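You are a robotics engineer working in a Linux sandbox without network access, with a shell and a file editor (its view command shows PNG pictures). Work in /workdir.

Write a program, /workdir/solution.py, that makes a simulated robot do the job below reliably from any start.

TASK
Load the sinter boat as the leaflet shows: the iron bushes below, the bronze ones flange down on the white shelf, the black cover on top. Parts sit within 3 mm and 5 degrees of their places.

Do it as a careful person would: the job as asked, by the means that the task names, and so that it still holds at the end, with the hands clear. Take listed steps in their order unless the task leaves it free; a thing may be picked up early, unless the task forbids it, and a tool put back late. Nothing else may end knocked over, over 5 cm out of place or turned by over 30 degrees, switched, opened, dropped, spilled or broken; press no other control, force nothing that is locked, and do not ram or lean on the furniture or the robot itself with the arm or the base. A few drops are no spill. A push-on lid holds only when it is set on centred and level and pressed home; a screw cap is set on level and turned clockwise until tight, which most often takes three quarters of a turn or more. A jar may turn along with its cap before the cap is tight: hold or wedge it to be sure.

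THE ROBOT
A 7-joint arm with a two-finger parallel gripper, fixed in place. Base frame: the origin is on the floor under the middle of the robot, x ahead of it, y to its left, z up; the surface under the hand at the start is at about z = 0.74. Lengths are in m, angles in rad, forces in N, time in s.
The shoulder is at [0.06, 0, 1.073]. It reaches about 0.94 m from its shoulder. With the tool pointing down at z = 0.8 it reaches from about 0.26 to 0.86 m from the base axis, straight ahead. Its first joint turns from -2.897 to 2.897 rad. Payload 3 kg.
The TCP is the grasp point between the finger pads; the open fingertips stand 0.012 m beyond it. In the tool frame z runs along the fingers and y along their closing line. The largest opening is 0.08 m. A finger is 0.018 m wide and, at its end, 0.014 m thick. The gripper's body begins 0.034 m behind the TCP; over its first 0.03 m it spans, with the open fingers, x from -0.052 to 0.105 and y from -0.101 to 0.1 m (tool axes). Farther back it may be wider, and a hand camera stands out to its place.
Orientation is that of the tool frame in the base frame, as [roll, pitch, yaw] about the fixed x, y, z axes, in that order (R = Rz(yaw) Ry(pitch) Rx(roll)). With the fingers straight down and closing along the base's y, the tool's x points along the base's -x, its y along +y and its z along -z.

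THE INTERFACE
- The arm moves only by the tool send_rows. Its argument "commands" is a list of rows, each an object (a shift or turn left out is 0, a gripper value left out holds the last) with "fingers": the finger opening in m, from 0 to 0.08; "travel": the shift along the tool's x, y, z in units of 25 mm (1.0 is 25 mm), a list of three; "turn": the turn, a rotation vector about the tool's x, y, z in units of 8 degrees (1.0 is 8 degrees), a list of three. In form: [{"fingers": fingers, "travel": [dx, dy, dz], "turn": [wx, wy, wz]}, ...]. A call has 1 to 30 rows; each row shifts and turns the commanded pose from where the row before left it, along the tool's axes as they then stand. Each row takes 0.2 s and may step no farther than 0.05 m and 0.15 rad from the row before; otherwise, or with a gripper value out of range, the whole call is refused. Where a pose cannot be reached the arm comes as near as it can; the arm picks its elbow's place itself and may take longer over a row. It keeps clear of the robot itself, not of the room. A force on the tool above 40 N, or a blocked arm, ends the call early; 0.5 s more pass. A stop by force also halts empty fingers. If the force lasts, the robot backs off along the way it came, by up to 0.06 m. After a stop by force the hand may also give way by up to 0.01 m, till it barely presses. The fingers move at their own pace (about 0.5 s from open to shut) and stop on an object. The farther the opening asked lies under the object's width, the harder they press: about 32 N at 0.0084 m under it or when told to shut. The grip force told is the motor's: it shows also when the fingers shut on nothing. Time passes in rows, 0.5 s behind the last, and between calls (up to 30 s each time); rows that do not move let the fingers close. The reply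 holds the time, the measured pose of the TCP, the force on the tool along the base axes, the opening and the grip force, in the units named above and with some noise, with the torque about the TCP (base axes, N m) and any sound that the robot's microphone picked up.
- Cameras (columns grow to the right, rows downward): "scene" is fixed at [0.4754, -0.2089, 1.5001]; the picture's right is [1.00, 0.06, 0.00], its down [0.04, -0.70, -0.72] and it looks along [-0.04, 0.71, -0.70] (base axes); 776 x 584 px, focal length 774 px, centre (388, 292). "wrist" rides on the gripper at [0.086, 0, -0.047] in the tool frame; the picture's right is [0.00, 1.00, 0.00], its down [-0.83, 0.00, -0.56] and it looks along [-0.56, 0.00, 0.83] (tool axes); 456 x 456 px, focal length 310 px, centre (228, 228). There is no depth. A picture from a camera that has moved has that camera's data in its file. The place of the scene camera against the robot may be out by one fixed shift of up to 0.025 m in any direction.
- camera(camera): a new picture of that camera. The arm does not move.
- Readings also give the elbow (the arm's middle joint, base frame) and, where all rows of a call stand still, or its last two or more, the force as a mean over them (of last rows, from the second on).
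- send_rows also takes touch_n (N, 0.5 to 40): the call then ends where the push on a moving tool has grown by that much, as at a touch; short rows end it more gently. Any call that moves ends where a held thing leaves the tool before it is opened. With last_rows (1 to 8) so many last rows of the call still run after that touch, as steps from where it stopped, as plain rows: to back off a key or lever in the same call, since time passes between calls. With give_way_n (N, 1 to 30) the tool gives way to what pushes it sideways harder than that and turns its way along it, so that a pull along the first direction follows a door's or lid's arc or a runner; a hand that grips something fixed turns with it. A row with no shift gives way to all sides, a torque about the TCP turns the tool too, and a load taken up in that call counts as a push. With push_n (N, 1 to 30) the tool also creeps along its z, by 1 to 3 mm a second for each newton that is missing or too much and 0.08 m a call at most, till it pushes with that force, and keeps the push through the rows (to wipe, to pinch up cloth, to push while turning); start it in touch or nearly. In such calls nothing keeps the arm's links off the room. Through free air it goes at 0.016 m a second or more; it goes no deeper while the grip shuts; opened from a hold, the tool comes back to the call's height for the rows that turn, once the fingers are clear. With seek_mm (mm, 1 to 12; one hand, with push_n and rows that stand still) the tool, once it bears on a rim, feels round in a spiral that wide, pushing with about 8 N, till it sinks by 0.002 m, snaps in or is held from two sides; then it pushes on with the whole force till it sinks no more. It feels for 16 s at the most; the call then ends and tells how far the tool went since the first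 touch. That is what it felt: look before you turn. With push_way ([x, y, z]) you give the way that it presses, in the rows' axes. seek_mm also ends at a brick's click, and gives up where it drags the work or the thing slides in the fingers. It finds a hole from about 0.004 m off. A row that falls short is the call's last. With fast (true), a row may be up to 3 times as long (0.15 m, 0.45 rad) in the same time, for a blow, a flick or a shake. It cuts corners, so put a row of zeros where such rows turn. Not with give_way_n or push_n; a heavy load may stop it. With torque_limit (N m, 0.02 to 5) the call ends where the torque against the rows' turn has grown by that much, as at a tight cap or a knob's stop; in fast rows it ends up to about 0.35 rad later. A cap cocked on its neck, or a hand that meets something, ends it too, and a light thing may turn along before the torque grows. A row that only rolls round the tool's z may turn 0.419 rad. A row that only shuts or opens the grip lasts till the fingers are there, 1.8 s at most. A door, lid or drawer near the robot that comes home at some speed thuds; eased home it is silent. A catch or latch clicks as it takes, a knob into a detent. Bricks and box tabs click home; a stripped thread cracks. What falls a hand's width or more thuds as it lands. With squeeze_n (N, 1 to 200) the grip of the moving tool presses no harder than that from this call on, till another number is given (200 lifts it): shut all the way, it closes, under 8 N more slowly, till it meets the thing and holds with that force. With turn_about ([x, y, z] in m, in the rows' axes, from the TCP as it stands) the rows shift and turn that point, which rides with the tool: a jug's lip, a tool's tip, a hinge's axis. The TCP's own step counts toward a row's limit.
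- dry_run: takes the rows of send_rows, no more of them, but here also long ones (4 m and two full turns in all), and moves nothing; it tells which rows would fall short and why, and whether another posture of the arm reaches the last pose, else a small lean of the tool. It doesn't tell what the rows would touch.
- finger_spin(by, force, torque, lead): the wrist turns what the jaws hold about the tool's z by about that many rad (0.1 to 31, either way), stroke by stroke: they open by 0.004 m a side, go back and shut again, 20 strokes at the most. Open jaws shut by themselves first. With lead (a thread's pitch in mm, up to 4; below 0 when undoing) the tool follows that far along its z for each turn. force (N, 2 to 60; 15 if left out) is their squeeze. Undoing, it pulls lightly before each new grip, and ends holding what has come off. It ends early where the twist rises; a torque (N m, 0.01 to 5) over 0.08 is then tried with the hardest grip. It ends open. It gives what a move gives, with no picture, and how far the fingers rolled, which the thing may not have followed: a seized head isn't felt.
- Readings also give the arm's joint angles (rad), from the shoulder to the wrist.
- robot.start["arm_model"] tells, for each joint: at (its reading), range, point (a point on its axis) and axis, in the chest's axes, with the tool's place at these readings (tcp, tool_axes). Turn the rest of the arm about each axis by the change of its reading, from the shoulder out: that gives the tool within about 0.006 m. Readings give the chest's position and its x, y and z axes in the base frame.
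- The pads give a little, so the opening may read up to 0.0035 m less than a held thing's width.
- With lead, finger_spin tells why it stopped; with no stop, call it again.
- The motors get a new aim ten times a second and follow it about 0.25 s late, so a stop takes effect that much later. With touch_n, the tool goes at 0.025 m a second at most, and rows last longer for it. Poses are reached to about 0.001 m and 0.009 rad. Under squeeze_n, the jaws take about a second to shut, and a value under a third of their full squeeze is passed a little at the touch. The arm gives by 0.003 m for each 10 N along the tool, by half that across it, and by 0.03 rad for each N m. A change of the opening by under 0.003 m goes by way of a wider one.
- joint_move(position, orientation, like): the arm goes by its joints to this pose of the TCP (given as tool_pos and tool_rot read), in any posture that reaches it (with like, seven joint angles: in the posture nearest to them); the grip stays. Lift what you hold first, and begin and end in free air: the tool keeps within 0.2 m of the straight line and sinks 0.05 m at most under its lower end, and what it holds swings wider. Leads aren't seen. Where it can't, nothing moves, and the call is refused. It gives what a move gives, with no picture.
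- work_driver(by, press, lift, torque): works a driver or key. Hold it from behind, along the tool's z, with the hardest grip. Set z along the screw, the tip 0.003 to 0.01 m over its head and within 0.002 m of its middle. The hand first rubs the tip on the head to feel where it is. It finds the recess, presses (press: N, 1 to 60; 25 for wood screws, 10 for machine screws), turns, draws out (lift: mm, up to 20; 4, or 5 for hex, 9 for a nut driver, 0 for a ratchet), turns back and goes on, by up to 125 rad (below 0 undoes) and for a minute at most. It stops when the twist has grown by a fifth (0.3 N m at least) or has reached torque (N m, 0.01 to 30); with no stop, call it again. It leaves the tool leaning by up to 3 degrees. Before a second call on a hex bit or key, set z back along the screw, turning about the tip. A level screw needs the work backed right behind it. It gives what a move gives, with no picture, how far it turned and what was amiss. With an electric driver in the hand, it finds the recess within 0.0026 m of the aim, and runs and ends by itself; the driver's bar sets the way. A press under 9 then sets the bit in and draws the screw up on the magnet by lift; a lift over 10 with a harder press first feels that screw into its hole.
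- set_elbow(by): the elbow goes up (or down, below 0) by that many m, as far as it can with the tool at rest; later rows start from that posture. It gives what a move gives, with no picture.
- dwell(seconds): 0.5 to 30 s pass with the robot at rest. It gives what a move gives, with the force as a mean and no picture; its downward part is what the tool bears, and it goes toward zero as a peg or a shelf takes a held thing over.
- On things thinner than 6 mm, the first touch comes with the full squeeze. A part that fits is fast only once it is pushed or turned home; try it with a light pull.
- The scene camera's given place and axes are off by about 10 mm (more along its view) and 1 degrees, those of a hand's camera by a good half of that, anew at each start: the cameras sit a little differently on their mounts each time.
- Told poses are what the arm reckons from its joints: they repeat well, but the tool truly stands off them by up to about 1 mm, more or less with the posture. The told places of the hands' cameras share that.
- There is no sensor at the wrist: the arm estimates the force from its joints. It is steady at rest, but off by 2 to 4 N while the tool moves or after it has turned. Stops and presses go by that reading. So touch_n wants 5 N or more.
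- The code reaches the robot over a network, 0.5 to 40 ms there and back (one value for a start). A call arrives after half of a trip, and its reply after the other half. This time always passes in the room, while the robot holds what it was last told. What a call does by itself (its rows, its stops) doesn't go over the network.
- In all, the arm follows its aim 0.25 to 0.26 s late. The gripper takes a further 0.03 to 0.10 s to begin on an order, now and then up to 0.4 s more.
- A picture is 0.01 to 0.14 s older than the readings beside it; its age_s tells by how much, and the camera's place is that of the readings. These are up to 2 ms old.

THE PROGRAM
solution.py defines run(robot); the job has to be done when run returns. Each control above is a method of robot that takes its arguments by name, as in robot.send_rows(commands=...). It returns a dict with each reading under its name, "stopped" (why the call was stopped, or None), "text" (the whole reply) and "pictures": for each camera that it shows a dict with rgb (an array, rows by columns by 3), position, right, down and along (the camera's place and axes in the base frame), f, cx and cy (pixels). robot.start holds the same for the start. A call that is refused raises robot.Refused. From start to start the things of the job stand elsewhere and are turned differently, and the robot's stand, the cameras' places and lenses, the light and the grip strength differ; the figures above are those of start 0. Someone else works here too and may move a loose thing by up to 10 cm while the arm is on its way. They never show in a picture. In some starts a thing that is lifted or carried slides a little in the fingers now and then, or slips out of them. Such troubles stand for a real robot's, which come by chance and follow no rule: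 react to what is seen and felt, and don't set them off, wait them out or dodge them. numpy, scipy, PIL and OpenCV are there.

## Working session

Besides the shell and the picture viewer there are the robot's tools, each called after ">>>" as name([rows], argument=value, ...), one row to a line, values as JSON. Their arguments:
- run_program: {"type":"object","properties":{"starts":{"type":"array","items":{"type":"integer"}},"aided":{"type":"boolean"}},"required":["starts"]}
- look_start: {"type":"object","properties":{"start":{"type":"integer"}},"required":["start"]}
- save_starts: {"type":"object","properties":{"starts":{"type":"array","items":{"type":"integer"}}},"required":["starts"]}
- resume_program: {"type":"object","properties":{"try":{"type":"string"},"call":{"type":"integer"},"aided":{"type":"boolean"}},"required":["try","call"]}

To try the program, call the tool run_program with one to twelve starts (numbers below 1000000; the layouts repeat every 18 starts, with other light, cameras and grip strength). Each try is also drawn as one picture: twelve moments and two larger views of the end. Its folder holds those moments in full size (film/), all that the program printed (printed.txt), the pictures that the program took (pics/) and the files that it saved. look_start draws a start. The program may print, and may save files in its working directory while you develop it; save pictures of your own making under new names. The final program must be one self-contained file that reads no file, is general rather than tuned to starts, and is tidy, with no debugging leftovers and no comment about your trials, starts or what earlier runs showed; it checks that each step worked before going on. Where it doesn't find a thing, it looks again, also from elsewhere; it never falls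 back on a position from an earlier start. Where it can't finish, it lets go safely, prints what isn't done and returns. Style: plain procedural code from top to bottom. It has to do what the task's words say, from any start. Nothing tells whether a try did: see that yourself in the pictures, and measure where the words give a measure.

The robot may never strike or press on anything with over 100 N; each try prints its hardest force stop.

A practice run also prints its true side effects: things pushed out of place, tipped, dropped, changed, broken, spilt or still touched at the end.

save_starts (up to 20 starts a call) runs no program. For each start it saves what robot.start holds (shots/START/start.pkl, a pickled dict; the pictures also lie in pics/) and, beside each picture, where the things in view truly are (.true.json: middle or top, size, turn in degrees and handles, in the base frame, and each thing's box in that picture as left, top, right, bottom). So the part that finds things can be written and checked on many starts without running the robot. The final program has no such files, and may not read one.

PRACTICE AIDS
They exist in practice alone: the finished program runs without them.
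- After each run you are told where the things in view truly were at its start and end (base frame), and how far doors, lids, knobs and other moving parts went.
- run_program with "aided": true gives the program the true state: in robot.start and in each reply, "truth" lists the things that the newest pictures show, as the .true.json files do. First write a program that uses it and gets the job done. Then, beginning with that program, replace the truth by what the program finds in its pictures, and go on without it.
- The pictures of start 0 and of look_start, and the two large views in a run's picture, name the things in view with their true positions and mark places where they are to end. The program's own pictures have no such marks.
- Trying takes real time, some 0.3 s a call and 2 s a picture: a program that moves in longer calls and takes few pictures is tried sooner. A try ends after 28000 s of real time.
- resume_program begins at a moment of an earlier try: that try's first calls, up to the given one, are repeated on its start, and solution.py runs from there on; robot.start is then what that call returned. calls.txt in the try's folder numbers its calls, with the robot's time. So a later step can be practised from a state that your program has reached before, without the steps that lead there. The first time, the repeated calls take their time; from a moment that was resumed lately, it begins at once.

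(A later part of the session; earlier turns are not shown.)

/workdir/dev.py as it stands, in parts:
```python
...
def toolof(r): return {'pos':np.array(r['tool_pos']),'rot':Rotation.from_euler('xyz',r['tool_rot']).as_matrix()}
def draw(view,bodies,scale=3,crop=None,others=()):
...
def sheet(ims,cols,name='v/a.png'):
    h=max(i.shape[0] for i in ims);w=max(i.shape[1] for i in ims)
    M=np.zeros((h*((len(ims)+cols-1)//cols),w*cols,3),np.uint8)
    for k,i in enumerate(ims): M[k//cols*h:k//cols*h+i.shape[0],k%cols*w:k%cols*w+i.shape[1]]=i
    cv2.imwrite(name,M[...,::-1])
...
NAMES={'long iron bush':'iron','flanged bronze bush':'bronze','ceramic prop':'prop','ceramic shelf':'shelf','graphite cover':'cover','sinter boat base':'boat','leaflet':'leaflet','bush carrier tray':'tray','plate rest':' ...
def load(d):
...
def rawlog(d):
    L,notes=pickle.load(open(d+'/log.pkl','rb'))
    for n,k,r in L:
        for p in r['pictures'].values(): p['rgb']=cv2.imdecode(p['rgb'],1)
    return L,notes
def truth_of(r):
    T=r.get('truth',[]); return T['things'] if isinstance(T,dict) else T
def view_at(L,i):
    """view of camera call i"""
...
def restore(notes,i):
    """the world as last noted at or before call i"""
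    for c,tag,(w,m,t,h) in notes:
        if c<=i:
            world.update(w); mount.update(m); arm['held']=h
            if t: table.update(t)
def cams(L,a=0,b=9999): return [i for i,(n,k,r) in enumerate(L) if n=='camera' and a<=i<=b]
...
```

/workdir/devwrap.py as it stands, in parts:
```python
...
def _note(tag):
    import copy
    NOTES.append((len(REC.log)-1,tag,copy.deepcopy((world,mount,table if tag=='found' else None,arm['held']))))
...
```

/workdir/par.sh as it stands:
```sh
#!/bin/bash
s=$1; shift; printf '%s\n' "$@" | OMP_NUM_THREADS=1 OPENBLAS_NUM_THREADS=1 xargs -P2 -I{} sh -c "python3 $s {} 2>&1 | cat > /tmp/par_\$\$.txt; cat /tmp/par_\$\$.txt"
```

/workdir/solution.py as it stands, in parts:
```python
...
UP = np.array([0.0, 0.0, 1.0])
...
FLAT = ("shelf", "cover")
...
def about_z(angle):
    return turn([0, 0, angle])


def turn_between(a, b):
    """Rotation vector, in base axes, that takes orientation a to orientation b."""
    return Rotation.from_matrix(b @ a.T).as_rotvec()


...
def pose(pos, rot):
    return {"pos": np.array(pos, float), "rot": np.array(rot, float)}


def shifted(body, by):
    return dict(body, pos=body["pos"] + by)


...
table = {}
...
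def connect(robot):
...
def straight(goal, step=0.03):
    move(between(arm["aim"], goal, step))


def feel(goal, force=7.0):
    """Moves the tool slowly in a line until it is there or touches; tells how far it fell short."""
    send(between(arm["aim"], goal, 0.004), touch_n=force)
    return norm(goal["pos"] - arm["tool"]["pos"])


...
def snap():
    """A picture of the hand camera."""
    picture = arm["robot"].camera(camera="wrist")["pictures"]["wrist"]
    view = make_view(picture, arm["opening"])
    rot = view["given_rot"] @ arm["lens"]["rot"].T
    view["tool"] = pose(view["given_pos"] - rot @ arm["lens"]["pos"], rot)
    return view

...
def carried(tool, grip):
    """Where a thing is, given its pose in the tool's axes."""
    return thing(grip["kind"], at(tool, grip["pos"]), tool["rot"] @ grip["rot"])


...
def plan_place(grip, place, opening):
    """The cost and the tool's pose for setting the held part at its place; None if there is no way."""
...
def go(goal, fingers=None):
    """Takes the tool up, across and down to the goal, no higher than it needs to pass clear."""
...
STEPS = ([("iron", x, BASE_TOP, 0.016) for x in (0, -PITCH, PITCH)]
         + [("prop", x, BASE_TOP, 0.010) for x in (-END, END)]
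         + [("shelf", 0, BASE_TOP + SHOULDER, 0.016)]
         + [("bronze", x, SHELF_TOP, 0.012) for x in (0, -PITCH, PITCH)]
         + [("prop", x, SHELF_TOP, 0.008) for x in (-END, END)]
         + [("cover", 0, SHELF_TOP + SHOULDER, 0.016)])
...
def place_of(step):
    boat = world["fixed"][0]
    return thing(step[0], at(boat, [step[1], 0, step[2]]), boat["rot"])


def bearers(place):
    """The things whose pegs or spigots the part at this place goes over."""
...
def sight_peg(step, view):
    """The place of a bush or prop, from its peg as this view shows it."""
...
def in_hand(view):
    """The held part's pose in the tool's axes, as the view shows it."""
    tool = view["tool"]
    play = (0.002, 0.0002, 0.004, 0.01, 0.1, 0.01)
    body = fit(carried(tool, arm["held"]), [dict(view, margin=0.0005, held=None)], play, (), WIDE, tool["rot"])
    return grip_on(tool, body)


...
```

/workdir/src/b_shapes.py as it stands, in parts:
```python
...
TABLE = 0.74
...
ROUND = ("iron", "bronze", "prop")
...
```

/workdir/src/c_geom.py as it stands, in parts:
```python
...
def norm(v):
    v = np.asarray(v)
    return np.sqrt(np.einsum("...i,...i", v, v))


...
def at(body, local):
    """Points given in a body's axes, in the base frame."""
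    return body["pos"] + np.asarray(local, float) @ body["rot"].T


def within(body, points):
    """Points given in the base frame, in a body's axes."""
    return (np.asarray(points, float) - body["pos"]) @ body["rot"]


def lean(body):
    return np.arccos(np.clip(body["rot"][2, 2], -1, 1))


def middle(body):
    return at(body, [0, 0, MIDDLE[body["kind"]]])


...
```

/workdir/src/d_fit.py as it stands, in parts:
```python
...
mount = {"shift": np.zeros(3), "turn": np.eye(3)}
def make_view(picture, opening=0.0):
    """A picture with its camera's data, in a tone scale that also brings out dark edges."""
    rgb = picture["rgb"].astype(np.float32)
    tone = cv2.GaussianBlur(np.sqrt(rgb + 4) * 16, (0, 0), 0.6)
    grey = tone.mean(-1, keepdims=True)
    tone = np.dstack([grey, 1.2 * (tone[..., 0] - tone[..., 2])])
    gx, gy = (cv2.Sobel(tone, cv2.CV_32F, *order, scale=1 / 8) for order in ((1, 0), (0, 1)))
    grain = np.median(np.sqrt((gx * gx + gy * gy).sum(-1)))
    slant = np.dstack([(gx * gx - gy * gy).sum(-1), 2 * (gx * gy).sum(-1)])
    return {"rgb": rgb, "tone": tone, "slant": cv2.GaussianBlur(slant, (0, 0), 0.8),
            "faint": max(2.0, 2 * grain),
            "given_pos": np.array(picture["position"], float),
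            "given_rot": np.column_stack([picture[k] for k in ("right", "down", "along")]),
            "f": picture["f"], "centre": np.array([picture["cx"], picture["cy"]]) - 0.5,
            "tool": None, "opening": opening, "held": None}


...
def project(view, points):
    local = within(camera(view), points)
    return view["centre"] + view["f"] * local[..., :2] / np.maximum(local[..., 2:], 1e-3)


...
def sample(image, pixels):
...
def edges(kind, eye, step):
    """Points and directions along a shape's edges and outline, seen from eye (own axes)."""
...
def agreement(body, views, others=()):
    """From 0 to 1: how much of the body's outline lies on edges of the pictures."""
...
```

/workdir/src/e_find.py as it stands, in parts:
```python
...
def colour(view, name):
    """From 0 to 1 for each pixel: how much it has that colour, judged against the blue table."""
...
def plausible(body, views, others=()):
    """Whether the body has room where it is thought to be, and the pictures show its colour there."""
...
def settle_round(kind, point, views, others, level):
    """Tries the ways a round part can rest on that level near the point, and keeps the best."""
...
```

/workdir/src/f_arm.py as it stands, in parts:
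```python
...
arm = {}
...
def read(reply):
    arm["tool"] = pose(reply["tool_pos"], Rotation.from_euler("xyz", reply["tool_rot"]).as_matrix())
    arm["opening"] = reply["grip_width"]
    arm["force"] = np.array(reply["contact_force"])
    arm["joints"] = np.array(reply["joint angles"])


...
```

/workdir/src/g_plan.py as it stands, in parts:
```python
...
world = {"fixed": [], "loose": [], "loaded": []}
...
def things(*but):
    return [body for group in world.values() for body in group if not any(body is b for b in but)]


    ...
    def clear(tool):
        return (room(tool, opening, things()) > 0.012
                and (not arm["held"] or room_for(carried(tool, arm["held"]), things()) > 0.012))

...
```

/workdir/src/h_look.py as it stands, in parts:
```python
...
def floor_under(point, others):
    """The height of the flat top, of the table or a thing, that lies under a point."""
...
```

>>> run_program(starts=[1,7,12,14], aided=true)

```text
start 1: the program ran to its end; ended at 441 s after 257 calls; force stops 0; side effects: none; picture: runs/010_start1/film.png
truly, at the start (base frame, m): long iron bush middle [0.739, 0.222, 0.76], turned -149.0 degrees; flanged bronze bush middle [0.785, 0.353, 0.754], turned 26.0 degrees; long iron bush middle [0.844, 0.401, 0.754], turned -24.0 degrees; flanged bronze bush middle [0.766, 0.048, 0.751], turned -87.0 degrees; long iron bush middle [0.45, 0.239, 0.754], turned 33.0 degrees; flanged bronze bush middle [0.65, 0.202, 0.757], turned 51.0 degrees; ceramic prop middle [0.493, 0.114, 0.77], turned -160.0 degrees; ceramic prop middle [0.518, 0.068, 0.77], turned -145.0 degrees; ceramic prop middle [0.491, -0.097, 0.77], turned 144.0 degrees; ceramic prop middle [0.557, -0.262, 0.77], turned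 -154.0 degrees; ceramic shelf middle [0.694, -0.389, 0.76], turned 91.0 degrees; graphite cover middle [0.758, -0.276, 0.758], turned -81.0 degrees; plate rest middle [0.713, -0.284, 0.747], turned -81.0 degrees; sinter boat base middle [0.65, 0.015, 0.76], turned -90.0 degrees
truly, at the end (base frame, m): long iron bush middle [0.648, 0.06, 0.774], turned -166.0 degrees; flanged bronze bush middle [0.648, -0.033, 0.823], turned -66.0 degrees; long iron bush middle [0.649, -0.032, 0.774], turned -140.0 degrees; flanged bronze bush middle [0.648, 0.059, 0.823], turned -136.0 degrees; long iron bush middle [0.649, 0.014, 0.774], turned 1.0 degrees; flanged bronze bush middle [0.648, 0.013, 0.823], turned 17.0 degrees; ceramic prop middle [0.649, -0.074, 0.842], turned -175.0 degrees; ceramic prop middle [0.648, 0.102, 0.79], turned -153.0 degrees; ceramic prop middle [0.648, 0.102, 0.842], turned -125.0 degrees; ceramic shelf middle [0.648, 0.013, 0.814], turned 90.0 degrees; graphite cover middle [0.649, 0.013, 0.86], turned -90.0 degrees; sinter boat base middle [0.649, 0.014, 0.76], turned -90.0 degrees; leaflet middle [0.947, 0.063, 0.873], turned -86.0 degrees; bush carrier tray middle [0.685, 0.295, 0.743], turned 0.0 degrees; plate rest middle [0.713, -0.284, 0.747], turned -81.0 degrees
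clock 441 real 364 cpu 55 calls 258

start 7: the program ran to its end; ended at 693 s after 359 calls; force stops 0; side effects: none; picture: runs/010_start7/film.png
truly, at the start (base frame, m): long iron bush middle [0.75, 0.032, 0.752], turned 84.0 degrees; flanged bronze bush middle [0.765, 0.3, 0.751], turned -82.0 degrees; long iron bush middle [0.451, 0.098, 0.754], turned -179.0 degrees; flanged bronze bush middle [0.831, 0.1, 0.751], turned -174.0 degrees; long iron bush middle [0.742, -0.02, 0.754], turned -120.0 degrees; flanged bronze bush middle [0.612, 0.267, 0.757], turned 81.0 degrees; ceramic prop middle [0.712, -0.083, 0.77], turned -130.0 degrees; ceramic prop middle [0.419, -0.253, 0.77], turned -14.0 degrees; ceramic prop middle [0.679, -0.587, 0.77], turned -131.0 degrees; ceramic prop middle [0.727, -0.196, 0.77], turned 126.0 degrees; ceramic shelf middle [0.543, -0.436, 0.76], turned 156.0 degrees; graphite cover middle [0.714, -0.411, 0.758], turned -105.0 degrees; bush carrier tray middle [0.645, 0.148, 0.743], turned -4.0 degrees; sinter boat base middle [0.6, -0.135, 0.76], turned -90.0 degrees
truly, at the end (base frame, m): ceramic prop middle [0.599, -0.224, 0.79], turned -138.0 degrees; ceramic prop middle [0.599, -0.224, 0.842], turned 3.0 degrees; ceramic prop middle [0.598, -0.048, 0.842], turned 172.0 degrees; ceramic shelf middle [0.598, -0.137, 0.814], turned 90.0 degrees; graphite cover middle [0.598, -0.136, 0.86], turned -90.0 degrees; sinter boat base middle [0.599, -0.136, 0.76], turned -90.0 degrees; plate rest middle [0.672, -0.398, 0.747], turned -106.0 degrees; leaflet middle [0.922, -0.172, 0.873], turned -88.0 degrees; bush carrier tray middle [0.645, 0.148, 0.743], turned -4.0 degrees
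TROUBLE 78 the iron is not where it was
TROUBLE 118 the iron is not where it was
clock 693 real 553 cpu 122 calls 360

start 12: the program ran to its end; ended at 459 s after 269 calls; force stops 0; side effects: none; picture: runs/010_start12/film.png
truly, at the start (base frame, m): long iron bush middle [0.787, 0.091, 0.754], turned -10.0 degrees; flanged bronze bush middle [0.752, -0.095, 0.751], turned -93.0 degrees; long iron bush middle [0.837, 0.002, 0.754], turned 40.0 degrees; flanged bronze bush middle [0.725, 0.356, 0.757], turned 160.0 degrees; long iron bush middle [0.835, 0.213, 0.754], turned -134.0 degrees; flanged bronze bush middle [0.46, 0.259, 0.751], turned -144.0 degrees; ceramic prop middle [0.534, -0.082, 0.77], turned -107.0 degrees; ceramic prop middle [0.833, -0.221, 0.77], turned -17.0 degrees; ceramic prop middle [0.503, -0.288, 0.77], turned 108.0 degrees; ceramic prop middle [0.583, -0.363, 0.77], turned -172.0 degrees; ceramic shelf middle [0.674, -0.295, 0.764], turned -90.0 degrees; graphite cover middle [0.764, -0.296, 0.758], turned -90.0 degrees; plate rest middle [0.719, -0.295, 0.747], turned -90.0 degrees; sinter boat base middle [0.65, -0.035, 0.76], turned -90.0 degrees
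truly, at the end (base frame, m): long iron bush middle [0.65, -0.034, 0.774], turned 43.0 degrees; flanged bronze bush middle [0.65, 0.01, 0.823], turned -161.0 degrees; long iron bush middle [0.65, -0.081, 0.774], turned 130.0 degrees; flanged bronze bush middle [0.65, -0.083, 0.823], turned 132.0 degrees; long iron bush middle [0.649, 0.011, 0.774], turned 136.0 degrees; flanged bronze bush middle [0.65, -0.036, 0.823], turned -177.0 degrees; ceramic prop middle [0.65, 0.053, 0.79], turned -97.0 degrees; ceramic prop middle [0.65, -0.123, 0.842], turned 58.0 degrees; ceramic prop middle [0.65, -0.123, 0.79], turned 126.0 degrees; ceramic prop middle [0.65, 0.052, 0.842], turned -155.0 degrees; ceramic shelf middle [0.65, -0.036, 0.814], turned -90.0 degrees; graphite cover middle [0.651, -0.036, 0.86], turned -90.0 degrees; sinter boat base middle [0.65, -0.035, 0.76], turned -90.0 degrees; plate rest middle [0.719, -0.296, 0.747], turned -90.0 degrees; leaflet middle [0.969, -0.035, 0.873], turned -90.0 degrees; bush carrier tray middle [0.685, 0.245, 0.743], turned 0.0 degrees
TROUBLE 205 a move stopped: stopped in row 7: the held thing left the tool; the commanded pose is now the measured one
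clock 459 real 382 cpu 54 calls 270

start 14: the program ran to its end; ended at 417 s after 250 calls; force stops 0; side effects: none; picture: runs/010_start14/film.png
truly, at the start (base frame, m): long iron bush middle [0.461, 0.433, 0.754], turned 171.0 degrees; flanged bronze bush middle [0.463, 0.127, 0.751], turned -1.0 degrees; long iron bush middle [0.804, 0.396, 0.76], turned 113.0 degrees; flanged bronze bush middle [0.781, -0.015, 0.751], turned -24.0 degrees; long iron bush middle [0.716, 0.36, 0.76], turned -74.0 degrees; flanged bronze bush middle [0.833, 0.249, 0.751], turned 151.0 degrees; ceramic prop middle [0.495, -0.331, 0.77], turned 71.0 degrees; ceramic prop middle [0.532, 0.095, 0.77], turned 151.0 degrees; ceramic prop middle [0.806, -0.119, 0.77], turned 125.0 degrees; ceramic prop middle [0.537, -0.062, 0.77], turned 102.0 degrees; ceramic shelf middle [0.614, -0.268, 0.764], turned -70.0 degrees; graphite cover middle [0.698, -0.237, 0.758], turned -70.0 degrees; sinter boat base middle [0.65, 0.065, 0.76], turned -90.0 degrees; bush carrier tray middle [0.73, 0.343, 0.743], turned -4.0 degrees
truly, at the end (base frame, m): long iron bush middle [0.65, 0.064, 0.774], turned 124.0 degrees; flanged bronze bush middle [0.651, 0.063, 0.823], turned -18.0 degrees; long iron bush middle [0.65, 0.018, 0.774], turned 11.0 degrees; flanged bronze bush middle [0.651, 0.109, 0.823], turned 22.0 degrees; long iron bush middle [0.65, 0.111, 0.774], turned -103.0 degrees; flanged bronze bush middle [0.65, 0.017, 0.823], turned -136.0 degrees; ceramic prop middle [0.65, -0.024, 0.842], turned 109.0 degrees; ceramic prop middle [0.65, -0.024, 0.79], turned 140.0 degrees; ceramic prop middle [0.651, 0.152, 0.842], turned 180.0 degrees; ceramic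 prop middle [0.65, 0.152, 0.79], turned 110.0 degrees; ceramic shelf middle [0.651, 0.063, 0.814], turned -90.0 degrees; graphite cover middle [0.651, 0.064, 0.86], turned -90.0 degrees; sinter boat base middle [0.65, 0.065, 0.76], turned -90.0 degrees; leaflet middle [0.969, 0.056, 0.873], turned -91.0 degrees; bush carrier tray middle [0.73, 0.343, 0.743], turned -4.0 degrees; plate rest middle [0.656, -0.252, 0.747], turned -70.0 degrees
clock 417 real 350 cpu 51 calls 251
```

```bash
cd /workdir && cat > brief.py <<'E'
import sys,re
for d in sys.argv[1:]:
    print(d); line=''
    for l in open(d+'/out.txt'):
        l=l.rstrip()
        if l.startswith('   miss'): continue
        if l.startswith('   '):
            l=re.sub(r'(-?\d+\.\d+(e-?\d+)?)',lambda m:('%.1f' if abs(float(m[1]))>0.09 and not l.startswith('   seen') or 0 else '%.2f')%float(m[1]),l); l=re.sub(r'\s+',' ',l).replace('[ ','[').replace(' ]',']').replace('0.00','0').replace('-0 ','0 ')
            line+=l
        else:
            if line: print(line)
            line=re.sub(r'\| cost (\S+) spin (\S+) tilt (\S+) open (\S+)',r'c\1 sp\2 t\3 \4',l)
    print(line)
E
python3 brief.py runs/010_start{7,12}
```

```text
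runs/010_start7
#38 t67 found le0.80 sh0.74 co0.79 tr0.77 re0.77 pr0.75 pr0.75 pr0.73 pr0.70 br0.73 br0.59 br0.59 ir0.61 ir0.56 ir0.45 mount [-2.5 -4.  10.5]
#47 t112 iron (0.450 0.098 0.740) lean 0 s0.61 c0.0 sp1.6 t0 39/23.1 slip [0.5 -0.09 -0.4] [0 -0.01 -0.] abs [1.4 -0.2 -0.7] peg [0.02 0.04 0.] seat [0.3 -0.2 0.3] [-0.2 -0.1 0.7] seen [0.49 -0.23 0] 0.65
#66 t146 iron (0.741 -0.020 0.740) lean 0 s0.55 c0.1 sp0.8 t0 39/23.1 slip [-0.2 0.01 0.5] [0. 0.02 0.] abs [0.3 -0.1 -0.5] peg [-0.2 -0.1 0.] seat [-0.1 -0.2 0] [-0.9 0.1 2.1] seen [-0.59 -0.91 0] 0.62
TROUBLE 78 the iron is not where it was
TROUBLE 118 the iron is not where it was
#167 t353 iron (0.763 0.030 0.751) lean 89 s0.48 c3.3 sp-0.1 t64 39/22.4 slip [-2.7 0.03 3.2] [0 0.07 0] abs [-2.6 -0.03 3.4] peg [1.1 -0.5 0.] seat [0.02 0.1 1.1] [0.4 -0.6 0.7] seen [1.30 -1.28 -0.] 0.59
#186 t390 prop (0.419 -0.253 0.740) lean 0 s0.77 c0.0 sp1.6 t0 37/21.5 slip [-0.3 0.02 0.01] [0 -0.02 0.] abs [0.02 -0.1 -1.5] peg [0.2 -1.1 0.] seat [0.3 -0.2 -0.3] [-1.4 -0.6 5.3] seen [0.03 -1.49 0] 0.68
#203 t415 prop (0.711 -0.082 0.740) lean 0 s0.69 c0.0 sp1.8 t0 37/21.1 slip [0.6 -0.04 -0.4] [0 0 0.] abs [2.1 -0.09 -1.6] peg [0.7 -0.8 0.] seat [0.3 0.6 0.1] [0.9 0.4 0.8] seen [0.88 -1.32 0] 0.73
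#226 t467 shelf (0.543 -0.433 0.750) lean 22 s0.68 c4.6 sp0.3 t0 80/53.5 DETOUR
#242 t500 shelf (0.463 -0.557 0.740) lean 0 s0.67 c0.5 sp3.1 t0 69/53.8 slip [0.04 -0.04 0.02] [0 -0. 0] abs [1.4 -0.2 -0.8] peg [1.1 -1.5 0.] seat [0.4 0.6 0.1] [0. 0.7 -3.] seen [1.53 -1.51 0.01] 0.58
#259 t528 bronze (0.610 0.268 0.746) lean 0 s0.73 c0.1 sp1.6 t0 35/19.1 slip [-0.8 -0.05 0.3] [0 -0.01 -0.] abs [0.4 -0.08 -1.0] peg [1.7 -1.3 0.] seat [0.2 0.3 -0.6] [-0.4 0.2 -0.2] seen [1.32 -1.93 0] 0.74
#276 t556 bronze (0.764 0.301 0.740) lean 0 s0.78 c0.1 sp1.6 t0 35/18.8 slip [-0.2 -0.07 0.1] [0. 0 -0.] abs [-0.5 -0.1 -0.3] peg [1.4 -1.8 0.] seat [0.3 -0.1 0.4] [-0.6 0.1 0.2] seen [0.87 -2.12 0] 0.78
#293 t585 bronze (0.831 0.100 0.740) lean 0 s0.73 c0.3 sp-0.5 t0 35/19.1 slip [-0.4 -0.03 0.2] [0.01 0 0.] abs [-0.5 -0.1 -0.5] peg [1.9 -1.3 0.] seat [0.2 -0.4 0.2] [-0.2 0.5 0.1] seen [1.50 -1.72 0] 0.73
#311 t614 prop (0.727 -0.196 0.740) lean 0 s0.73 c0.0 sp1.0 t0 37/21.1 slip [0.4 0.05 -0.1] [0 0.02 0.] abs [1.1 -0.1 -1.4] peg [1.0 -1.3 0.] seat [0.03 0.2 -0.2] [-0.9 0.2 1.5] seen [0.83 -2.04 0] 0.71
#329 t647 prop (0.678 -0.587 0.740) lean 0 s0.74 c1.1 sp0.0 t-24 37/21.1 slip [-0.4 0 0.01] [0 -0.06 -0.] abs [-0.5 -0.2 -0.4] peg [1.5 -1.1 0.] seat [0.4 -0.3 0.5] [-1.4 0.5 4.3] seen [1.18 -1.11 0] 0.61
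#351 t682 cover (0.715 -0.411 0.754) lean 0 s0.80 c0.4 sp1.8 t0 69/53.8 slip [0.1 -0.04 0.09] [0 0 -0.] abs [0.03 -0.04 0.1] peg [1.5 -1.5 0.] seat [0.3 0.06 0.6] [1. 0.8 1.2] seen [-0.28 -1.68 0] 0.67
clock 693 real 553 cpu 122 calls 360
runs/010_start12
#38 t69 found le0.77 sh0.74 co0.85 tr0.83 re0.76 pr0.81 pr0.75 pr0.71 pr0.70 br0.81 br0.78 br0.74 ir0.67 ir0.65 ir0.64 mount [-2.9  1.  -0.4]
#47 t109 iron (0.787 0.091 0.740) lean 0 s0.69 c0.1 sp0.5 t0 39/23.1 slip [0.2 -0.04 -0.1] [0 0 0.] abs [0.7 -0.02 -1.2] peg [0.1 -0.07 0.] seat [0.7 -0.06 -0.3] [2.5 -0.7 -1.3] seen [-0.93 0.28 0.] 0.64
#64 t136 iron (0.835 0.212 0.740) lean 0 s0.59 c0.4 sp2.9 t7 39/23.1 slip [-0.8 -0.01 1.0] [0 0.02 0.] abs [0.2 0.04 -0.06] peg [-0.1 -0.3 0.] seat [-0.3 -0.06 -0.2] [0.2 0. 3.5] seen [-0.37 -0.70 -0.] 0.69
#81 t164 iron (0.837 0.001 0.740) lean 0 s0.76 c0.4 sp-0.0 t-8 39/23.4 slip [0.1 -0.07 -0.04] [0 0 -0.] abs [0.4 -0.07 0.2] peg [-0.3 -0.3 0.] seat [0.5 -0.6 0.3] [-1.5 -0.7 0.5] seen [0.15 0.12 0] 0.67
#98 t191 prop (0.534 -0.082 0.740) lean 0 s0.76 c0.0 sp1.6 t0 37/21.3 slip [-0.2 0.03 -0.3] [0 -0.04 -0.] abs [-0.1 0.1 -0.7] peg [-0.07 -0.3 0.] seat [0.3 -0.4 0.2] [0.3 -0.4 -1.1] seen [-0.16 -0.35 -0.] 0.77
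#115 t216 prop (0.503 -0.288 0.740) lean 0 s0.80 c0.0 sp1.8 t0 37/21.0 slip [0.4 -0.01 -0.04] [0. 0.03 -0.] abs [0.6 -0.03 -0.5] peg [-0.3 -0.4 0.] seat [0.7 0 0.1] [0.6 -0.4 1.6] seen [-0.02 0.09 -0.] 0.75
#136 t246 shelf (0.674 -0.296 0.754) lean 0 s0.75 c0.5 sp2.0 t0 69/53.9 slip [0.05 0 -0.04] [0 -0. 0.] abs [0.4 -0.03 -0.4] peg [0.2 -0.3 0.] seat [0.3 -0.7 0.2] [-0.4 1.4 3.] seen [0.21 -0.10 0.01] 0.78
#153 t271 bronze (0.460 0.260 0.740) lean 0 s0.87 c0.1 sp1.6 t0 35/19.2 slip [-1.3 0.02 0.8] [0 -0.04 0.] abs [0.3 0.03 -0.4] peg [0.6 0.2 0.] seat [0.4 -0.4 0.3] [-0.7 -1.1 1.] seen [0.70 0.38 0] 0.81
#170 t298 bronze (0.751 -0.095 0.740) lean 0 s0.79 c0.1 sp2.9 t0 35/18.9 slip [-0.06 -0.03 0.04] [0 0 0.] abs [0.6 0.05 -0.3] peg [0.6 -0.4 0.] seat [0.7 0.06 0.2] [-0.6 -0.1 6.] seen [0.44 0.38 0.] 0.85
#187 t324 bronze (0.725 0.356 0.746) lean 0 s0.86 c0.1 sp1.6 t0 35/18.9 slip [0.3 -0.01 -0.07] [0 0.01 0.] abs [0.1 0.04 -0.1] peg [1.0 0.3 0.] seat [0.05 0.01 0.3] [-1. -0.9 1.9] seen [0.95 0.40 0] 0.78
#204 t350 prop (0.582 -0.364 0.740) lean 0 s0.80 c0.0 sp1.6 t0 37/21.3 #205 send_rows 24 {} 352.4 [0.6, -0.4, 0.9] [-0.5, -3.8, 2.1] 0 stopped in row 7: the held thing left the tool; the commanded pose is now the measured one
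TROUBLE 205 a move stopped: stopped in row 7: the held thing left the tool; the commanded pose is now the measured one
#223 t387 prop (0.582 -0.366 0.740) lean 0 s0.80 c0.0 sp1.6 t0 37/21.3 slip [0.01 -0.03 -0.05] [0. 0. -0.] abs [0.8 0.2 -0.2] peg [0.6 -0.4 0.] seat [0.3 0.3 0.] [-0.8 0. 5.4] seen [0.69 -0.23 -0] 0.79
#240 t418 prop (0.832 -0.222 0.740) lean 0 s0.70 c0.4 sp0.5 t-7 37/21.0 slip [0.8 -0.1 -0.04] [0 -0.02 -0.] abs [0.7 -0.06 -0.8] peg [0.02 0.2 0.] seat [0.4 -0.3 -0.1] [0.2 -0.2 0.1] seen [-0.59 0.43 -0] 0.72
#261 t448 cover (0.764 -0.296 0.754) lean 0 s0.84 c0.5 sp2.0 t0 69/53.6 slip [0.02 -0.05 0.05] [0 0 0] abs [1.0 -0.01 -0.6] peg [0.2 0.07 0.] seat [0.6 -0.03 -0.7] [1.1 -0.1 0.1] seen [0.47 0.72 -0] 0.74
clock 459 real 382 cpu 54 calls 270
```

```bash
cd /workdir && cat > events.py <<'E'
# truth changes of things away from the hand, and slides in the hand (aided logs)
exec(open('dev.py').read())
for d in sys.argv[1:]:
    L,N=pickle.load(open(d+'/log.pkl','rb')); seen=[]; tool=None; last=None
    print(d)
    for i,(n,k,r) in enumerate(L):
        if 'tool_pos' in r: tool=toolof(r); w=r['grip_width']; f=r['grasp_force']; t=r['clock']
        if n not in('camera','start'): continue
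        held=None
        for u in truth_of(r):
            c=np.array(u['centre'])
            if f>5 and w>0.01 and norm(c-tool['pos'])<0.025 and u['name'] in NAMES:
                held=(u['name'],within(tool,c)*1000,u['tilt'],i); continue
            if not any(u['name']==s[0] and norm(c-s[1])<0.004 for s in seen):
                boat=[s[1] for s in seen if s[0]=='sinter boat base']
                if i>38 and not(boat and norm((c-boat[0])[:2])<0.092 and c[2]>0.765 and u['tilt']<3): print('  #%d t%d new'%(i,t),u['name'],c,u['tilt'])
                seen.append((u['name'],c))
        if held and last and held[0]==last[0] and held[3]-last[3]<6 and (norm(held[1]-last[1])>1.8): print('  #%d slide'%i,held[0],(held[1]-last[1]).round(1),last[2],held[2])
        last=held
E
python3 events.py runs/009* runs/010*
cat > t9.py <<'E'
exec(open('dev.py').read())
L,N=rawlog('runs/010_start7'); restore(N,70)
C=cams(L,74,79); print(C); V=[view_at(L,i) for i in C]; arm['held']=None
b=[b for b in world['loose'] if b['kind']=='iron'][0]; o=things(b); print(b['pos'],lean(b))
r=settle_round('iron',middle(b),V[-2:],o,TABLE); print(middle(r),lean(r),r['score'],[agreement(r,[v],o) for v in V[-2:]],plausible(r,V[-2:],o))
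print([sample(colour(v,'iron'),project(v,np.array([middle(r)]))) for v in V],[sample(v['shades'][0],project(v,np.array([middle(r)]))) for v in V])
sheet([draw(v,[x],4,(middle(b),200)) for x in(b,r) for v in V[-2:]],4)
E
python3 t9.py
```

```text
runs/009_start6
  #57 t115 new thumb nut [0.725 0.71  0.749] 0
runs/010_start1
  #57 t124 new bronze powder tin [1.01  0.46  0.785] 0
  #187 t331 new iron powder tin [1.    0.565 0.785] 0
runs/010_start12
runs/010_start14
  #57 t121 new bronze powder tin [1.01  0.51  0.785] 0
  #57 t121 new iron powder tin [1.    0.615 0.785] 0
runs/010_start7
  #176 t368 new long iron bush [ 0.599 -0.182  0.774] 180
  #233 t483 new ceramic shelf [ 0.464 -0.557  0.75 ] 0
  #252 t517 new catch pan [0.555 0.595 0.753] 0
  #252 t517 new thumb nut [0.725 0.61  0.749] 0
[74, 76, 78]
[0.7351 0.0327 0.7514] 1.496802404134704
[0.7501 0.0364 0.7526] 1.5169679534514537 0.3379548524984646 [np.float64(0.2705945453599633), np.float64(0.3775380484727085)] True
[array([1.], dtype=float32), array([1.], dtype=float32), array([1.], dtype=float32)] [array([0.2394], dtype=float32), array([0.2043], dtype=float32), array([0.1889], dtype=float32)]
```

View /workdir/v/a.png

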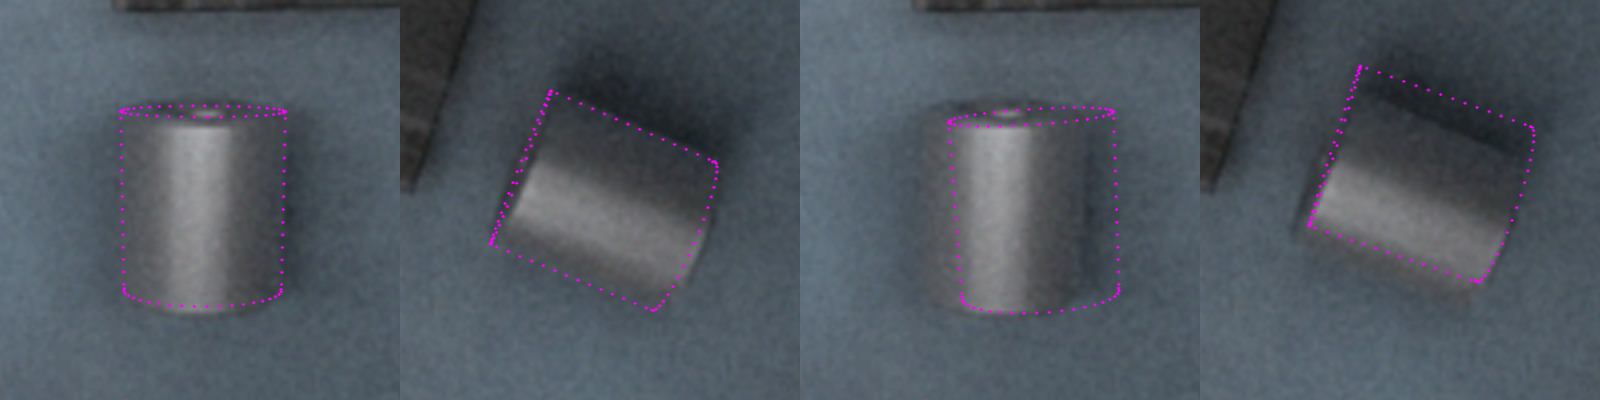

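```bash
cd /workdir && cat > t10.py <<'E'
# variants of the tone channels, scored on the close looks before each pick
exec(open('dev.py').read()); cv2.setNumThreads(1)
src=open('src/d_fit.py').read()
old='tone = np.dstack([grey, 1.2 * (tone[..., 0] - tone[..., 2])])'
VAR={'old':old}
for w,b,g in ((150,1.2,1),(220,1.4,1),(300,1.6,1)):
    VAR['w%d'%w]='tone = np.dstack([grey, %d*cv2.GaussianBlur(np.log((rgb[...,0]+15)/(rgb[...,2]+15)),(0,0),%f)])'%(w,b)
name=sys.argv[1]
exec(src.replace(old,VAR[name]))
H={'iron':.014,'bronze':.011,'prop':.03,'shelf':.01,'cover':.004}
res={}; lying=[]
for d in sorted(glob.glob('runs/010*')):
    L,N=rawlog(d); arm.clear()
    jobs=[(c,cams(L,c-9,c-1)[-2:]) for c,tag,_ in N if tag=='took']
    if d.endswith('7'): jobs+=[(79,[74,76]),(79,[76,78]),(119,cams(L,100,118)[-2:])]
    for c,C in jobs:
        restore(N,c-1); arm['held']=None; V=[view_at(L,i) for i in C]
        T=[t for t in truth_of(L[C[-1]][2]) if NAMES.get(t['name']) in H]
        nxt=[i for i in range(C[-1],len(L)) if L[i][2].get('grasp_force',0)>5][0]
        t=min(T,key=lambda t:norm(np.array(t['centre'])-L[nxt][2]['tool_pos']))
        b=min(world['loose'],key=lambda b:norm(b['pos']-t['centre'])+(b['kind']!=NAMES[t['name']])); o=things(b)
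        if b['kind'] not in ROUND or norm(b['pos']-t['centre'])>0.05: continue
        r=settle_round(b['kind'],middle(b),V,o,floor_under(middle(b),o))
        e=1000*(at(r,[0,0,H[b['kind']]])-t['centre']); tl=abs(np.degrees(lean(r))-t['tilt'])
        res.setdefault(b['kind'],[]).append((norm(e[:2]),abs(e[2]),r['score'],tl))
        if t['tilt']>5: lying.append('%s %.1f s%.2f t%d'%(b['kind'][:2],norm(e),r['score'],tl))
print(name,lying)
for k,v in res.items(): v=np.array(v); print('  ',k,len(v),'mean',v.mean(0).round(2),'max',v.max(0).round(2),'minscore %.2f'%v[:,2].min())
E
./par.sh t10.py old w150 w220 w300
```

```text
w150 ['br 1.3 s0.75 t0', 'ir 1.0 s0.59 t0', 'ir 1.0 s0.45 t1', 'ir 0.9 s0.42 t1', 'ir 1.1 s0.43 t1']
   iron 15 mean [1.12 0.55 0.63 0.28] max [2.02 1.47 0.75 1.57] minscore 0.42
   prop 16 mean [0.99 0.43 0.77 0.03] max [1.63 0.88 0.83 0.03] minscore 0.73
   bronze 12 mean [0.88 0.56 0.8  0.09] max [1.88 1.15 0.87 0.97] minscore 0.72
old ['br 1.3 s0.77 t1', 'ir 1.1 s0.54 t0', 'ir 1.0 s0.40 t1', 'ir 4.5 s0.34 t3', 'ir 4.8 s0.34 t5']
   iron 15 mean [1.61 0.59 0.59 0.64] max [4.72 1.53 0.74 5.32] minscore 0.34
   prop 16 mean [0.99 0.43 0.76 0.02] max [1.65 0.91 0.81 0.03] minscore 0.72
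   bronze 12 mean [0.89 0.58 0.82 0.1 ] max [1.92 1.23 0.88 1.07] minscore 0.72
w220 ['br 1.3 s0.74 t0', 'ir 1.0 s0.62 t0', 'ir 1.0 s0.48 t1', 'ir 0.9 s0.45 t1', 'ir 1.0 s0.46 t1']
   iron 15 mean [1.11 0.56 0.64 0.27] max [2.05 1.54 0.76 1.5 ] minscore 0.45
   prop 16 mean [0.99 0.43 0.77 0.03] max [1.63 0.89 0.82 0.03] minscore 0.73
   bronze 12 mean [0.88 0.59 0.79 0.09] max [1.85 1.16 0.86 0.95] minscore 0.70
w300 ['br 1.3 s0.72 t0', 'ir 1.0 s0.64 t0', 'ir 1.0 s0.51 t1', 'ir 1.0 s0.47 t1', 'ir 1.0 s0.47 t1']
   iron 15 mean [1.1  0.57 0.64 0.26] max [2.06 1.47 0.77 1.45] minscore 0.47
   prop 16 mean [0.99 0.44 0.77 0.03] max [1.64 0.88 0.82 0.04] minscore 0.73
   bronze 12 mean [0.88 0.59 0.77 0.03] max [1.83 1.13 0.85 0.23] minscore 0.68
```

```bash
cd /workdir && python3 - <<'E'
s=open('src/d_fit.py').read()
a=s.index('    tone = cv2.GaussianBlur(np.sqrt'); b=s.index('    gx, gy =')
s=s[:a]+'''    grey = cv2.GaussianBlur(16 * np.sqrt(rgb + 4).mean(-1), (0, 0), 0.6)
    warmth = cv2.GaussianBlur(220 * np.log((rgb[..., 0] + 15) / (rgb[..., 2] + 15)), (0, 0), 1.4)
    tone = np.dstack([grey, warmth])
'''+s[b:]
s=s.replace('in a tone scale that also brings out dark edges.','in tones that also bring out dark edges and those of colour.')
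open('src/d_fit.py','w').write(s)
E
cat > mkresume.py <<'E'
# usage: mkresume.py rundir call probe.py   -> solution.py that restores the state noted at that call and runs probe()
import sys,pickle,base64,zlib,glob
d,c,f=sys.argv[1],int(sys.argv[2]),sys.argv[3]
L,N=pickle.load(open(d+'/log.pkl','rb'))
st={}
for cc,tag,(w,m,t,h) in N:
    if cc<=c:
        st.update(world=w,mount=m,held=h)
        if t: st['table']=t
s0=dict(L[0][2]); s0.pop('truth',None); p=dict(s0['pictures']['wrist']); import numpy as np; p['rgb']=np.zeros((8,8,3),np.uint8); s0['pictures']={'wrist':p}
st['start']=s0; st['last']={k:v for k,v in [r for n,k,r in L[:c+1] if 'tool_pos' in r][-1].items() if k not in('pictures','truth')}
blob=base64.b64encode(zlib.compress(pickle.dumps(st))).decode()
src=''.join(open(x).read() for x in sorted(glob.glob('src/[a-z]_*.py')))
src+='''
def run(robot):
    import pickle,base64,zlib
    st=pickle.loads(zlib.decompress(base64.b64decode(%r)))
    class R: start=st['start']
    connect(R); arm['robot']=robot; read(st['last']); arm['aim']=arm['tool']
    world.update(st['world']); mount.update(st['mount']); table.update(st['table']); arm['held']=st['held']
    REC.log[0]=('start',{},dict(st['start'],truth=[])); _note('found')
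    probe(robot)
'''%blob
open('solution.py','w').write(src+open(f).read()+open('devwrap.py').read())
E
cat > p_seek.py <<'E'
def probe(robot):
    step=STEPS[len(world['loaded'])]; kind,_,_,peg=step
    arm['first_seen']=in_hand(snap())
    place=place_of(step)
    if kind in FLAT: place=dict(place,pos=np.r_[np.mean([b['pos'] for b in bearers(place)],0)[:2],place['pos'][2]+0.001])
    plan=plan_place(arm['held'],place,0.034 if kind in ROUND else 0.064)
    go(shifted(plan[1],(peg+0.022)*UP)); view=snap()
    if kind in ROUND: place=sight_peg(step,view)
    tool=shifted(plan[1],place['pos']-carried(plan[1],arm['held'])['pos'])
    for off in ((1.5,0,0),(0,-2,0),(-2.5,0,0),(0,3,0),(3,3,0),(0,0,0.025),(1,1,-0.04))[:5 if kind in ROUND else 7]:
        t=pose(tool['pos']+np.array([off[0],off[1],0])/1000,about_z(off[2])@tool['rot'])
        straight(shifted(t,(peg+0.003)*UP)); f0=arm['force']
        feel(shifted(t,-0.003*UP))
        print('off',off,'at',(1000*(arm['tool']['pos']-tool['pos'])).round(1),arm['force'],REC.log[-1][2]['stopped'])
        if arm['tool']['pos'][2]-tool['pos'][2]>0.002:
            c=REC.clock
            r=robot.send_rows(commands=[{}]*5,push_n=8,seek_mm=5); read(r); arm['aim']=arm['tool']
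            print('    seek %.1fs'%(r['clock']-c),(1000*(arm['tool']['pos']-tool['pos'])).round(1),turn_between(tool['rot'],arm['tool']['rot']),arm['force'],r['stopped'],'|',r['text'][:0],[l for l in r['text'].splitlines() if ':' not in l[:16]][:3])
        straight(pose(np.r_[arm['tool']['pos'][:2],tool['pos'][2]+peg+0.022],tool['rot']))
        now=in_hand(snap()); print('    slip',(1000*(now['pos']-arm['first_seen']['pos'])).round(1),turn_between(arm['first_seen']['rot'],now['rot']),[t['centre'] for t in truth_of(REC.log[-1][2]) if 'boat' in t['name']])
def truth_of(r):
    T=r.get('truth',[]); return T['things'] if isinstance(T,dict) else T
VERBOSE=0
E
python3 mkresume.py runs/010_start12 47 p_seek.py; sed -n 46,50p runs/010_start12/calls.txt | cut -c1-100
```

```text
46 109.3 s send_rows
47 109.3 s camera
48 113.4 s send_rows
49 113.4 s camera
50 114.4 s send_rows
```

>>> resume_program(try="runs/010_start12", call=47, aided=true)

```text
start 12: the program ran to its end; ended at 148 s after 26 calls; force stops 0; side effects: sb long0 is still touched; picture: runs/011_start12/film.png
truly, at the start (base frame, m): long iron bush middle [0.787, 0.091, 0.754], turned -10.0 degrees; flanged bronze bush middle [0.752, -0.095, 0.751], turned -93.0 degrees; long iron bush middle [0.837, 0.002, 0.754], turned 40.0 degrees; flanged bronze bush middle [0.725, 0.356, 0.757], turned 160.0 degrees; long iron bush middle [0.835, 0.213, 0.754], turned -134.0 degrees; flanged bronze bush middle [0.46, 0.259, 0.751], turned -144.0 degrees; ceramic prop middle [0.534, -0.082, 0.77], turned -107.0 degrees; ceramic prop middle [0.833, -0.221, 0.77], turned -17.0 degrees; ceramic prop middle [0.503, -0.288, 0.77], turned 108.0 degrees; ceramic prop middle [0.583, -0.363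, 0.77], turned -172.0 degrees; ceramic shelf middle [0.674, -0.295, 0.764], turned -90.0 degrees; graphite cover middle [0.764, -0.296, 0.758], turned -90.0 degrees; plate rest middle [0.719, -0.295, 0.747], turned -90.0 degrees; sinter boat base middle [0.65, -0.035, 0.76], turned -90.0 degrees
truly, at the end (base frame, m): long iron bush middle [0.65, -0.034, 0.812], turned 44.0 degrees; flanged bronze bush middle [0.752, -0.095, 0.751], turned -93.0 degrees; long iron bush middle [0.837, 0.002, 0.754], turned 40.0 degrees; flanged bronze bush middle [0.725, 0.356, 0.757], turned 160.0 degrees; long iron bush middle [0.835, 0.213, 0.754], turned -134.0 degrees; flanged bronze bush middle [0.46, 0.259, 0.751], turned -144.0 degrees; ceramic prop middle [0.534, -0.082, 0.77], turned -107.0 degrees; ceramic prop middle [0.503, -0.288, 0.77], turned 108.0 degrees; ceramic prop middle [0.583, -0.363, 0.77], turned -172.0 degrees; ceramic shelf middle [0.674, -0.295, 0.764], turned -90.0 degrees; graphite cover middle [0.764, -0.296, 0.758], turned -90.0 degrees; sinter boat base middle [0.649, -0.034, 0.76], turned -90.0 degrees; plate rest middle [0.719, -0.295, 0.747], turned -90.0 degrees; bush carrier tray middle [0.685, 0.245, 0.743], turned 0.0 degrees; leaflet middle [0.969, -0.035, 0.873], turned -90.0 degrees
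clock 148 real 64 cpu 1 calls 27
```

```bash
cd /workdir && cut -c1-330 runs/011_start12/out.txt
```

```text
off (1.5, 0, 0) at [ 1.5  0.3 13.9] [ 0.1 -1.3 -1. ] stopped in row 4: the force on the tool changed by as much as was asked; the commanded pose now lies on the row's line, as far along as the tool got
    seek 7.5s [-1.5 -1.7 -0.2] [ 0.004 -0.011  0.002] [ 2.3 -0.5 -1.2] stopped in row 5: it sank and bears again, or is held from two sides; the commanded pose is now the measured one |  ["joints allow a turn about the tool's z of: [4.363, -2.618]", 'the tool went since the first touch: [-0.003, -0.0024, 0.0]', 'stopped in row 5
    slip [ 0.  -0.  -0.1] [ 0.002 -0.     0.   ] [[0.649, -0.036, 0.76]]
off (0, -2, 0) at [-0.1 -2.1  0. ] [-1.4  0.4  3.2] stopped in row 6: the force on the tool changed by as much as was asked; the commanded pose now lies on the row's line, as far along as the tool got
    slip [-0.1 -0.1 -0. ] [ 0.003 -0.     0.   ] [[0.649, -0.036, 0.76]]
off (-2.5, 0, 0) at [-1.3 -1.  -0.2] [ 1.3 -2.8  2. ] stopped in row 6: the force on the tool changed by as much as was asked; the commanded pose now lies on the row's line, as far along as the tool got
    slip [-0.1 -0.  -0.1] [ 0.002 -0.001  0.   ] [[0.649, -0.036, 0.76]]
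off (0, 3, 0) at [-0.7  3.5 15.9] [-0.7 -0.4 -0.5] stopped in row 3: the force on the tool changed by as much as was asked; the commanded pose now lies on the row's line, as far along as the tool got
    seek 5.2s [-1.   0.  -0.1] [-0.003  0.007  0.002] [-1.6  0.3 -1.1] stopped in row 5: it sank and bears again, or is held from two sides; the commanded pose is now the measured one |  ["joints allow a turn about the tool's z of: [4.363, -2.618]", 'the tool went since the first touch: [-0.0003, -0.0035, -0.0159]', 'stopped in 
    slip [-0.1 -0.  -0.1] [0.003 0.002 0.   ] [[0.649, -0.035, 0.76]]
off (3, 3, 0) at [ 2.7  2.2 15.9] [ 0.2  0.3 -0.3] stopped in row 3: the force on the tool changed by as much as was asked; the commanded pose now lies on the row's line, as far along as the tool got
    seek 4.5s [ 0.4  0.6 -0.2] [ 0.002 -0.001  0.004] [1.1 0.3 1.4] stopped in row 5: it sank and bears again, or is held from two sides; the commanded pose is now the measured one |  ["joints allow a turn about the tool's z of: [4.363, -2.618]", 'the tool went since the first touch: [-0.003, -0.0015, -0.016]', 'stopped in row 5
    slip [-0.2 -0.  -0. ] [0.003 0.004 0.   ] [[0.649, -0.034, 0.76]]
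clock 148 real 64 cpu 1 calls 27
```

```bash
cd /workdir && sed -i "s/,r\['stopped'\],'|',r\['text'\].*$/,r['stopped'][:70])/; s/REC.log\[-1\]\[2\]\['stopped'\])/str(REC.log[-1][2]['stopped'])[:16])/; s/if 'boat' in t\['name'\]\])/if 'boat' in t['name']],[t['tilt'] for t in truth_of(REC.log[-1][2]) if t['tilt']])/; s/place\['pos'\]\[2\]+0.001/place['pos'][2]/" p_seek.py && python3 mkresume.py runs/010_start12 136 p_seek.py
```

```text
(no output)
```

>>> resume_program(try="runs/010_start12", call=136, aided=true)

```text
start 12: the program crashed; ended at 285 s after 19 calls; force stops 0; side effects: sb shelf is still touched; picture: runs/012_start12/film.png
truly, at the start (base frame, m): long iron bush middle [0.787, 0.091, 0.754], turned -10.0 degrees; flanged bronze bush middle [0.752, -0.095, 0.751], turned -93.0 degrees; long iron bush middle [0.837, 0.002, 0.754], turned 40.0 degrees; flanged bronze bush middle [0.725, 0.356, 0.757], turned 160.0 degrees; long iron bush middle [0.835, 0.213, 0.754], turned -134.0 degrees; flanged bronze bush middle [0.46, 0.259, 0.751], turned -144.0 degrees; ceramic prop middle [0.534, -0.082, 0.77], turned -107.0 degrees; ceramic prop middle [0.833, -0.221, 0.77], turned -17.0 degrees; ceramic prop middle [0.503, -0.288, 0.77], turned 108.0 degrees; ceramic prop middle [0.583, -0.363, 0.77], turned -172.0 degrees; ceramic shelf middle [0.674, -0.295, 0.764], turned -90.0 degrees; graphite cover middle [0.764, -0.296, 0.758], turned -90.0 degrees; plate rest middle [0.719, -0.295, 0.747], turned -90.0 degrees; sinter boat base middle [0.65, -0.035, 0.76], turned -90.0 degrees
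truly, at the end (base frame, m): long iron bush middle [0.65, -0.034, 0.774], turned 43.0 degrees; flanged bronze bush middle [0.752, -0.095, 0.751], turned -93.0 degrees; long iron bush middle [0.65, -0.081, 0.774], turned 130.0 degrees; flanged bronze bush middle [0.725, 0.356, 0.757], turned 160.0 degrees; long iron bush middle [0.649, 0.011, 0.774], turned 136.0 degrees; flanged bronze bush middle [0.46, 0.259, 0.751], turned -144.0 degrees; ceramic prop middle [0.651, 0.055, 0.791], turned -97.0 degrees; ceramic prop middle [0.652, -0.122, 0.791], turned 125.0 degrees; ceramic prop middle [0.583, -0.363, 0.77], turned -172.0 degrees; ceramic shelf middle [0.654, -0.027, 0.831], turned -90.0 degrees; graphite cover middle [0.764, -0.296, 0.758], turned -90.0 degrees; sinter boat base middle [0.65, -0.035, 0.76], turned -90.0 degrees; bush carrier tray middle [0.685, 0.245, 0.743], turned 0.0 degrees; plate rest middle [0.719, -0.295, 0.747], turned -90.0 degrees; leaflet middle [0.969, -0.035, 0.873], turned -90.0 degrees
clock 285 real 44 cpu 1 calls 20
Traceback (most recent call last):
  File "solution.py", line 1543, in run
    with contextlib.redirect_stdout(buf): _run2(robot)
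                                          ~~~~~^^^^^^^
  File "solution.py", line 1529, in run
    try: _run(REC)
         ~~~~^^^^^
  File "solution.py", line 1470, in run
    probe(robot)
    ~~~~~^^^^^^^
  File "solution.py", line 1488, in probe
    print('    seek %.1fs'%(r['clock']-c),(1000*(arm['tool']['pos']-tool['pos'])).round(1),turn_between(tool['rot'],arm['tool']['rot']),arm['force'],r['stopped'][:70])
                                                                                                                                                     ~~~~~~~~~~~~^^^^^
TypeError: 'NoneType' object is not subscriptable
```

```bash
cd /workdir && cut -c1-230 runs/012_start12/out.txt; python3 mkresume.py runs/010_start12 223 p_seek.py
```

```text
off (1.5, 0, 0) at [1.7 0.  0.2] [-0.5  1.7 -1.7] stopped in row 6
    slip [ 0. -0. -0.] [ 0.    -0.004  0.   ] [[0.65, -0.035, 0.76]] []
off (0, -2, 0) at [ 0.3 -2.1  0.3] [ 2.7 -0.4 -2.6] stopped in row 6
    slip [ 0. -0. -0.] [ 0.    -0.003  0.   ] [[0.65, -0.035, 0.76]] []
off (-2.5, 0, 0) at [-2.3  0.4  8.4] [ 2.2 -1.2 -2.5] stopped in row 5
    seek 4.1s [-1.3 -1.3  0. ] [ 0.038 -0.004  0.004] [ 1.5 -0.4 -2.6] stopped in row 5: it sank and bears again, or is held from two sides; 
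    slip [ 0.2  0.  -0.1] [-0.007  0.034  0.004] [[0.65, -0.035, 0.76]] [2]
off (0, 3, 0) at [ 1.1  2.7 16. ] [-0.6  0.5  0.9] stopped in row 3
clock 285 real 44 cpu 1 calls 20
```

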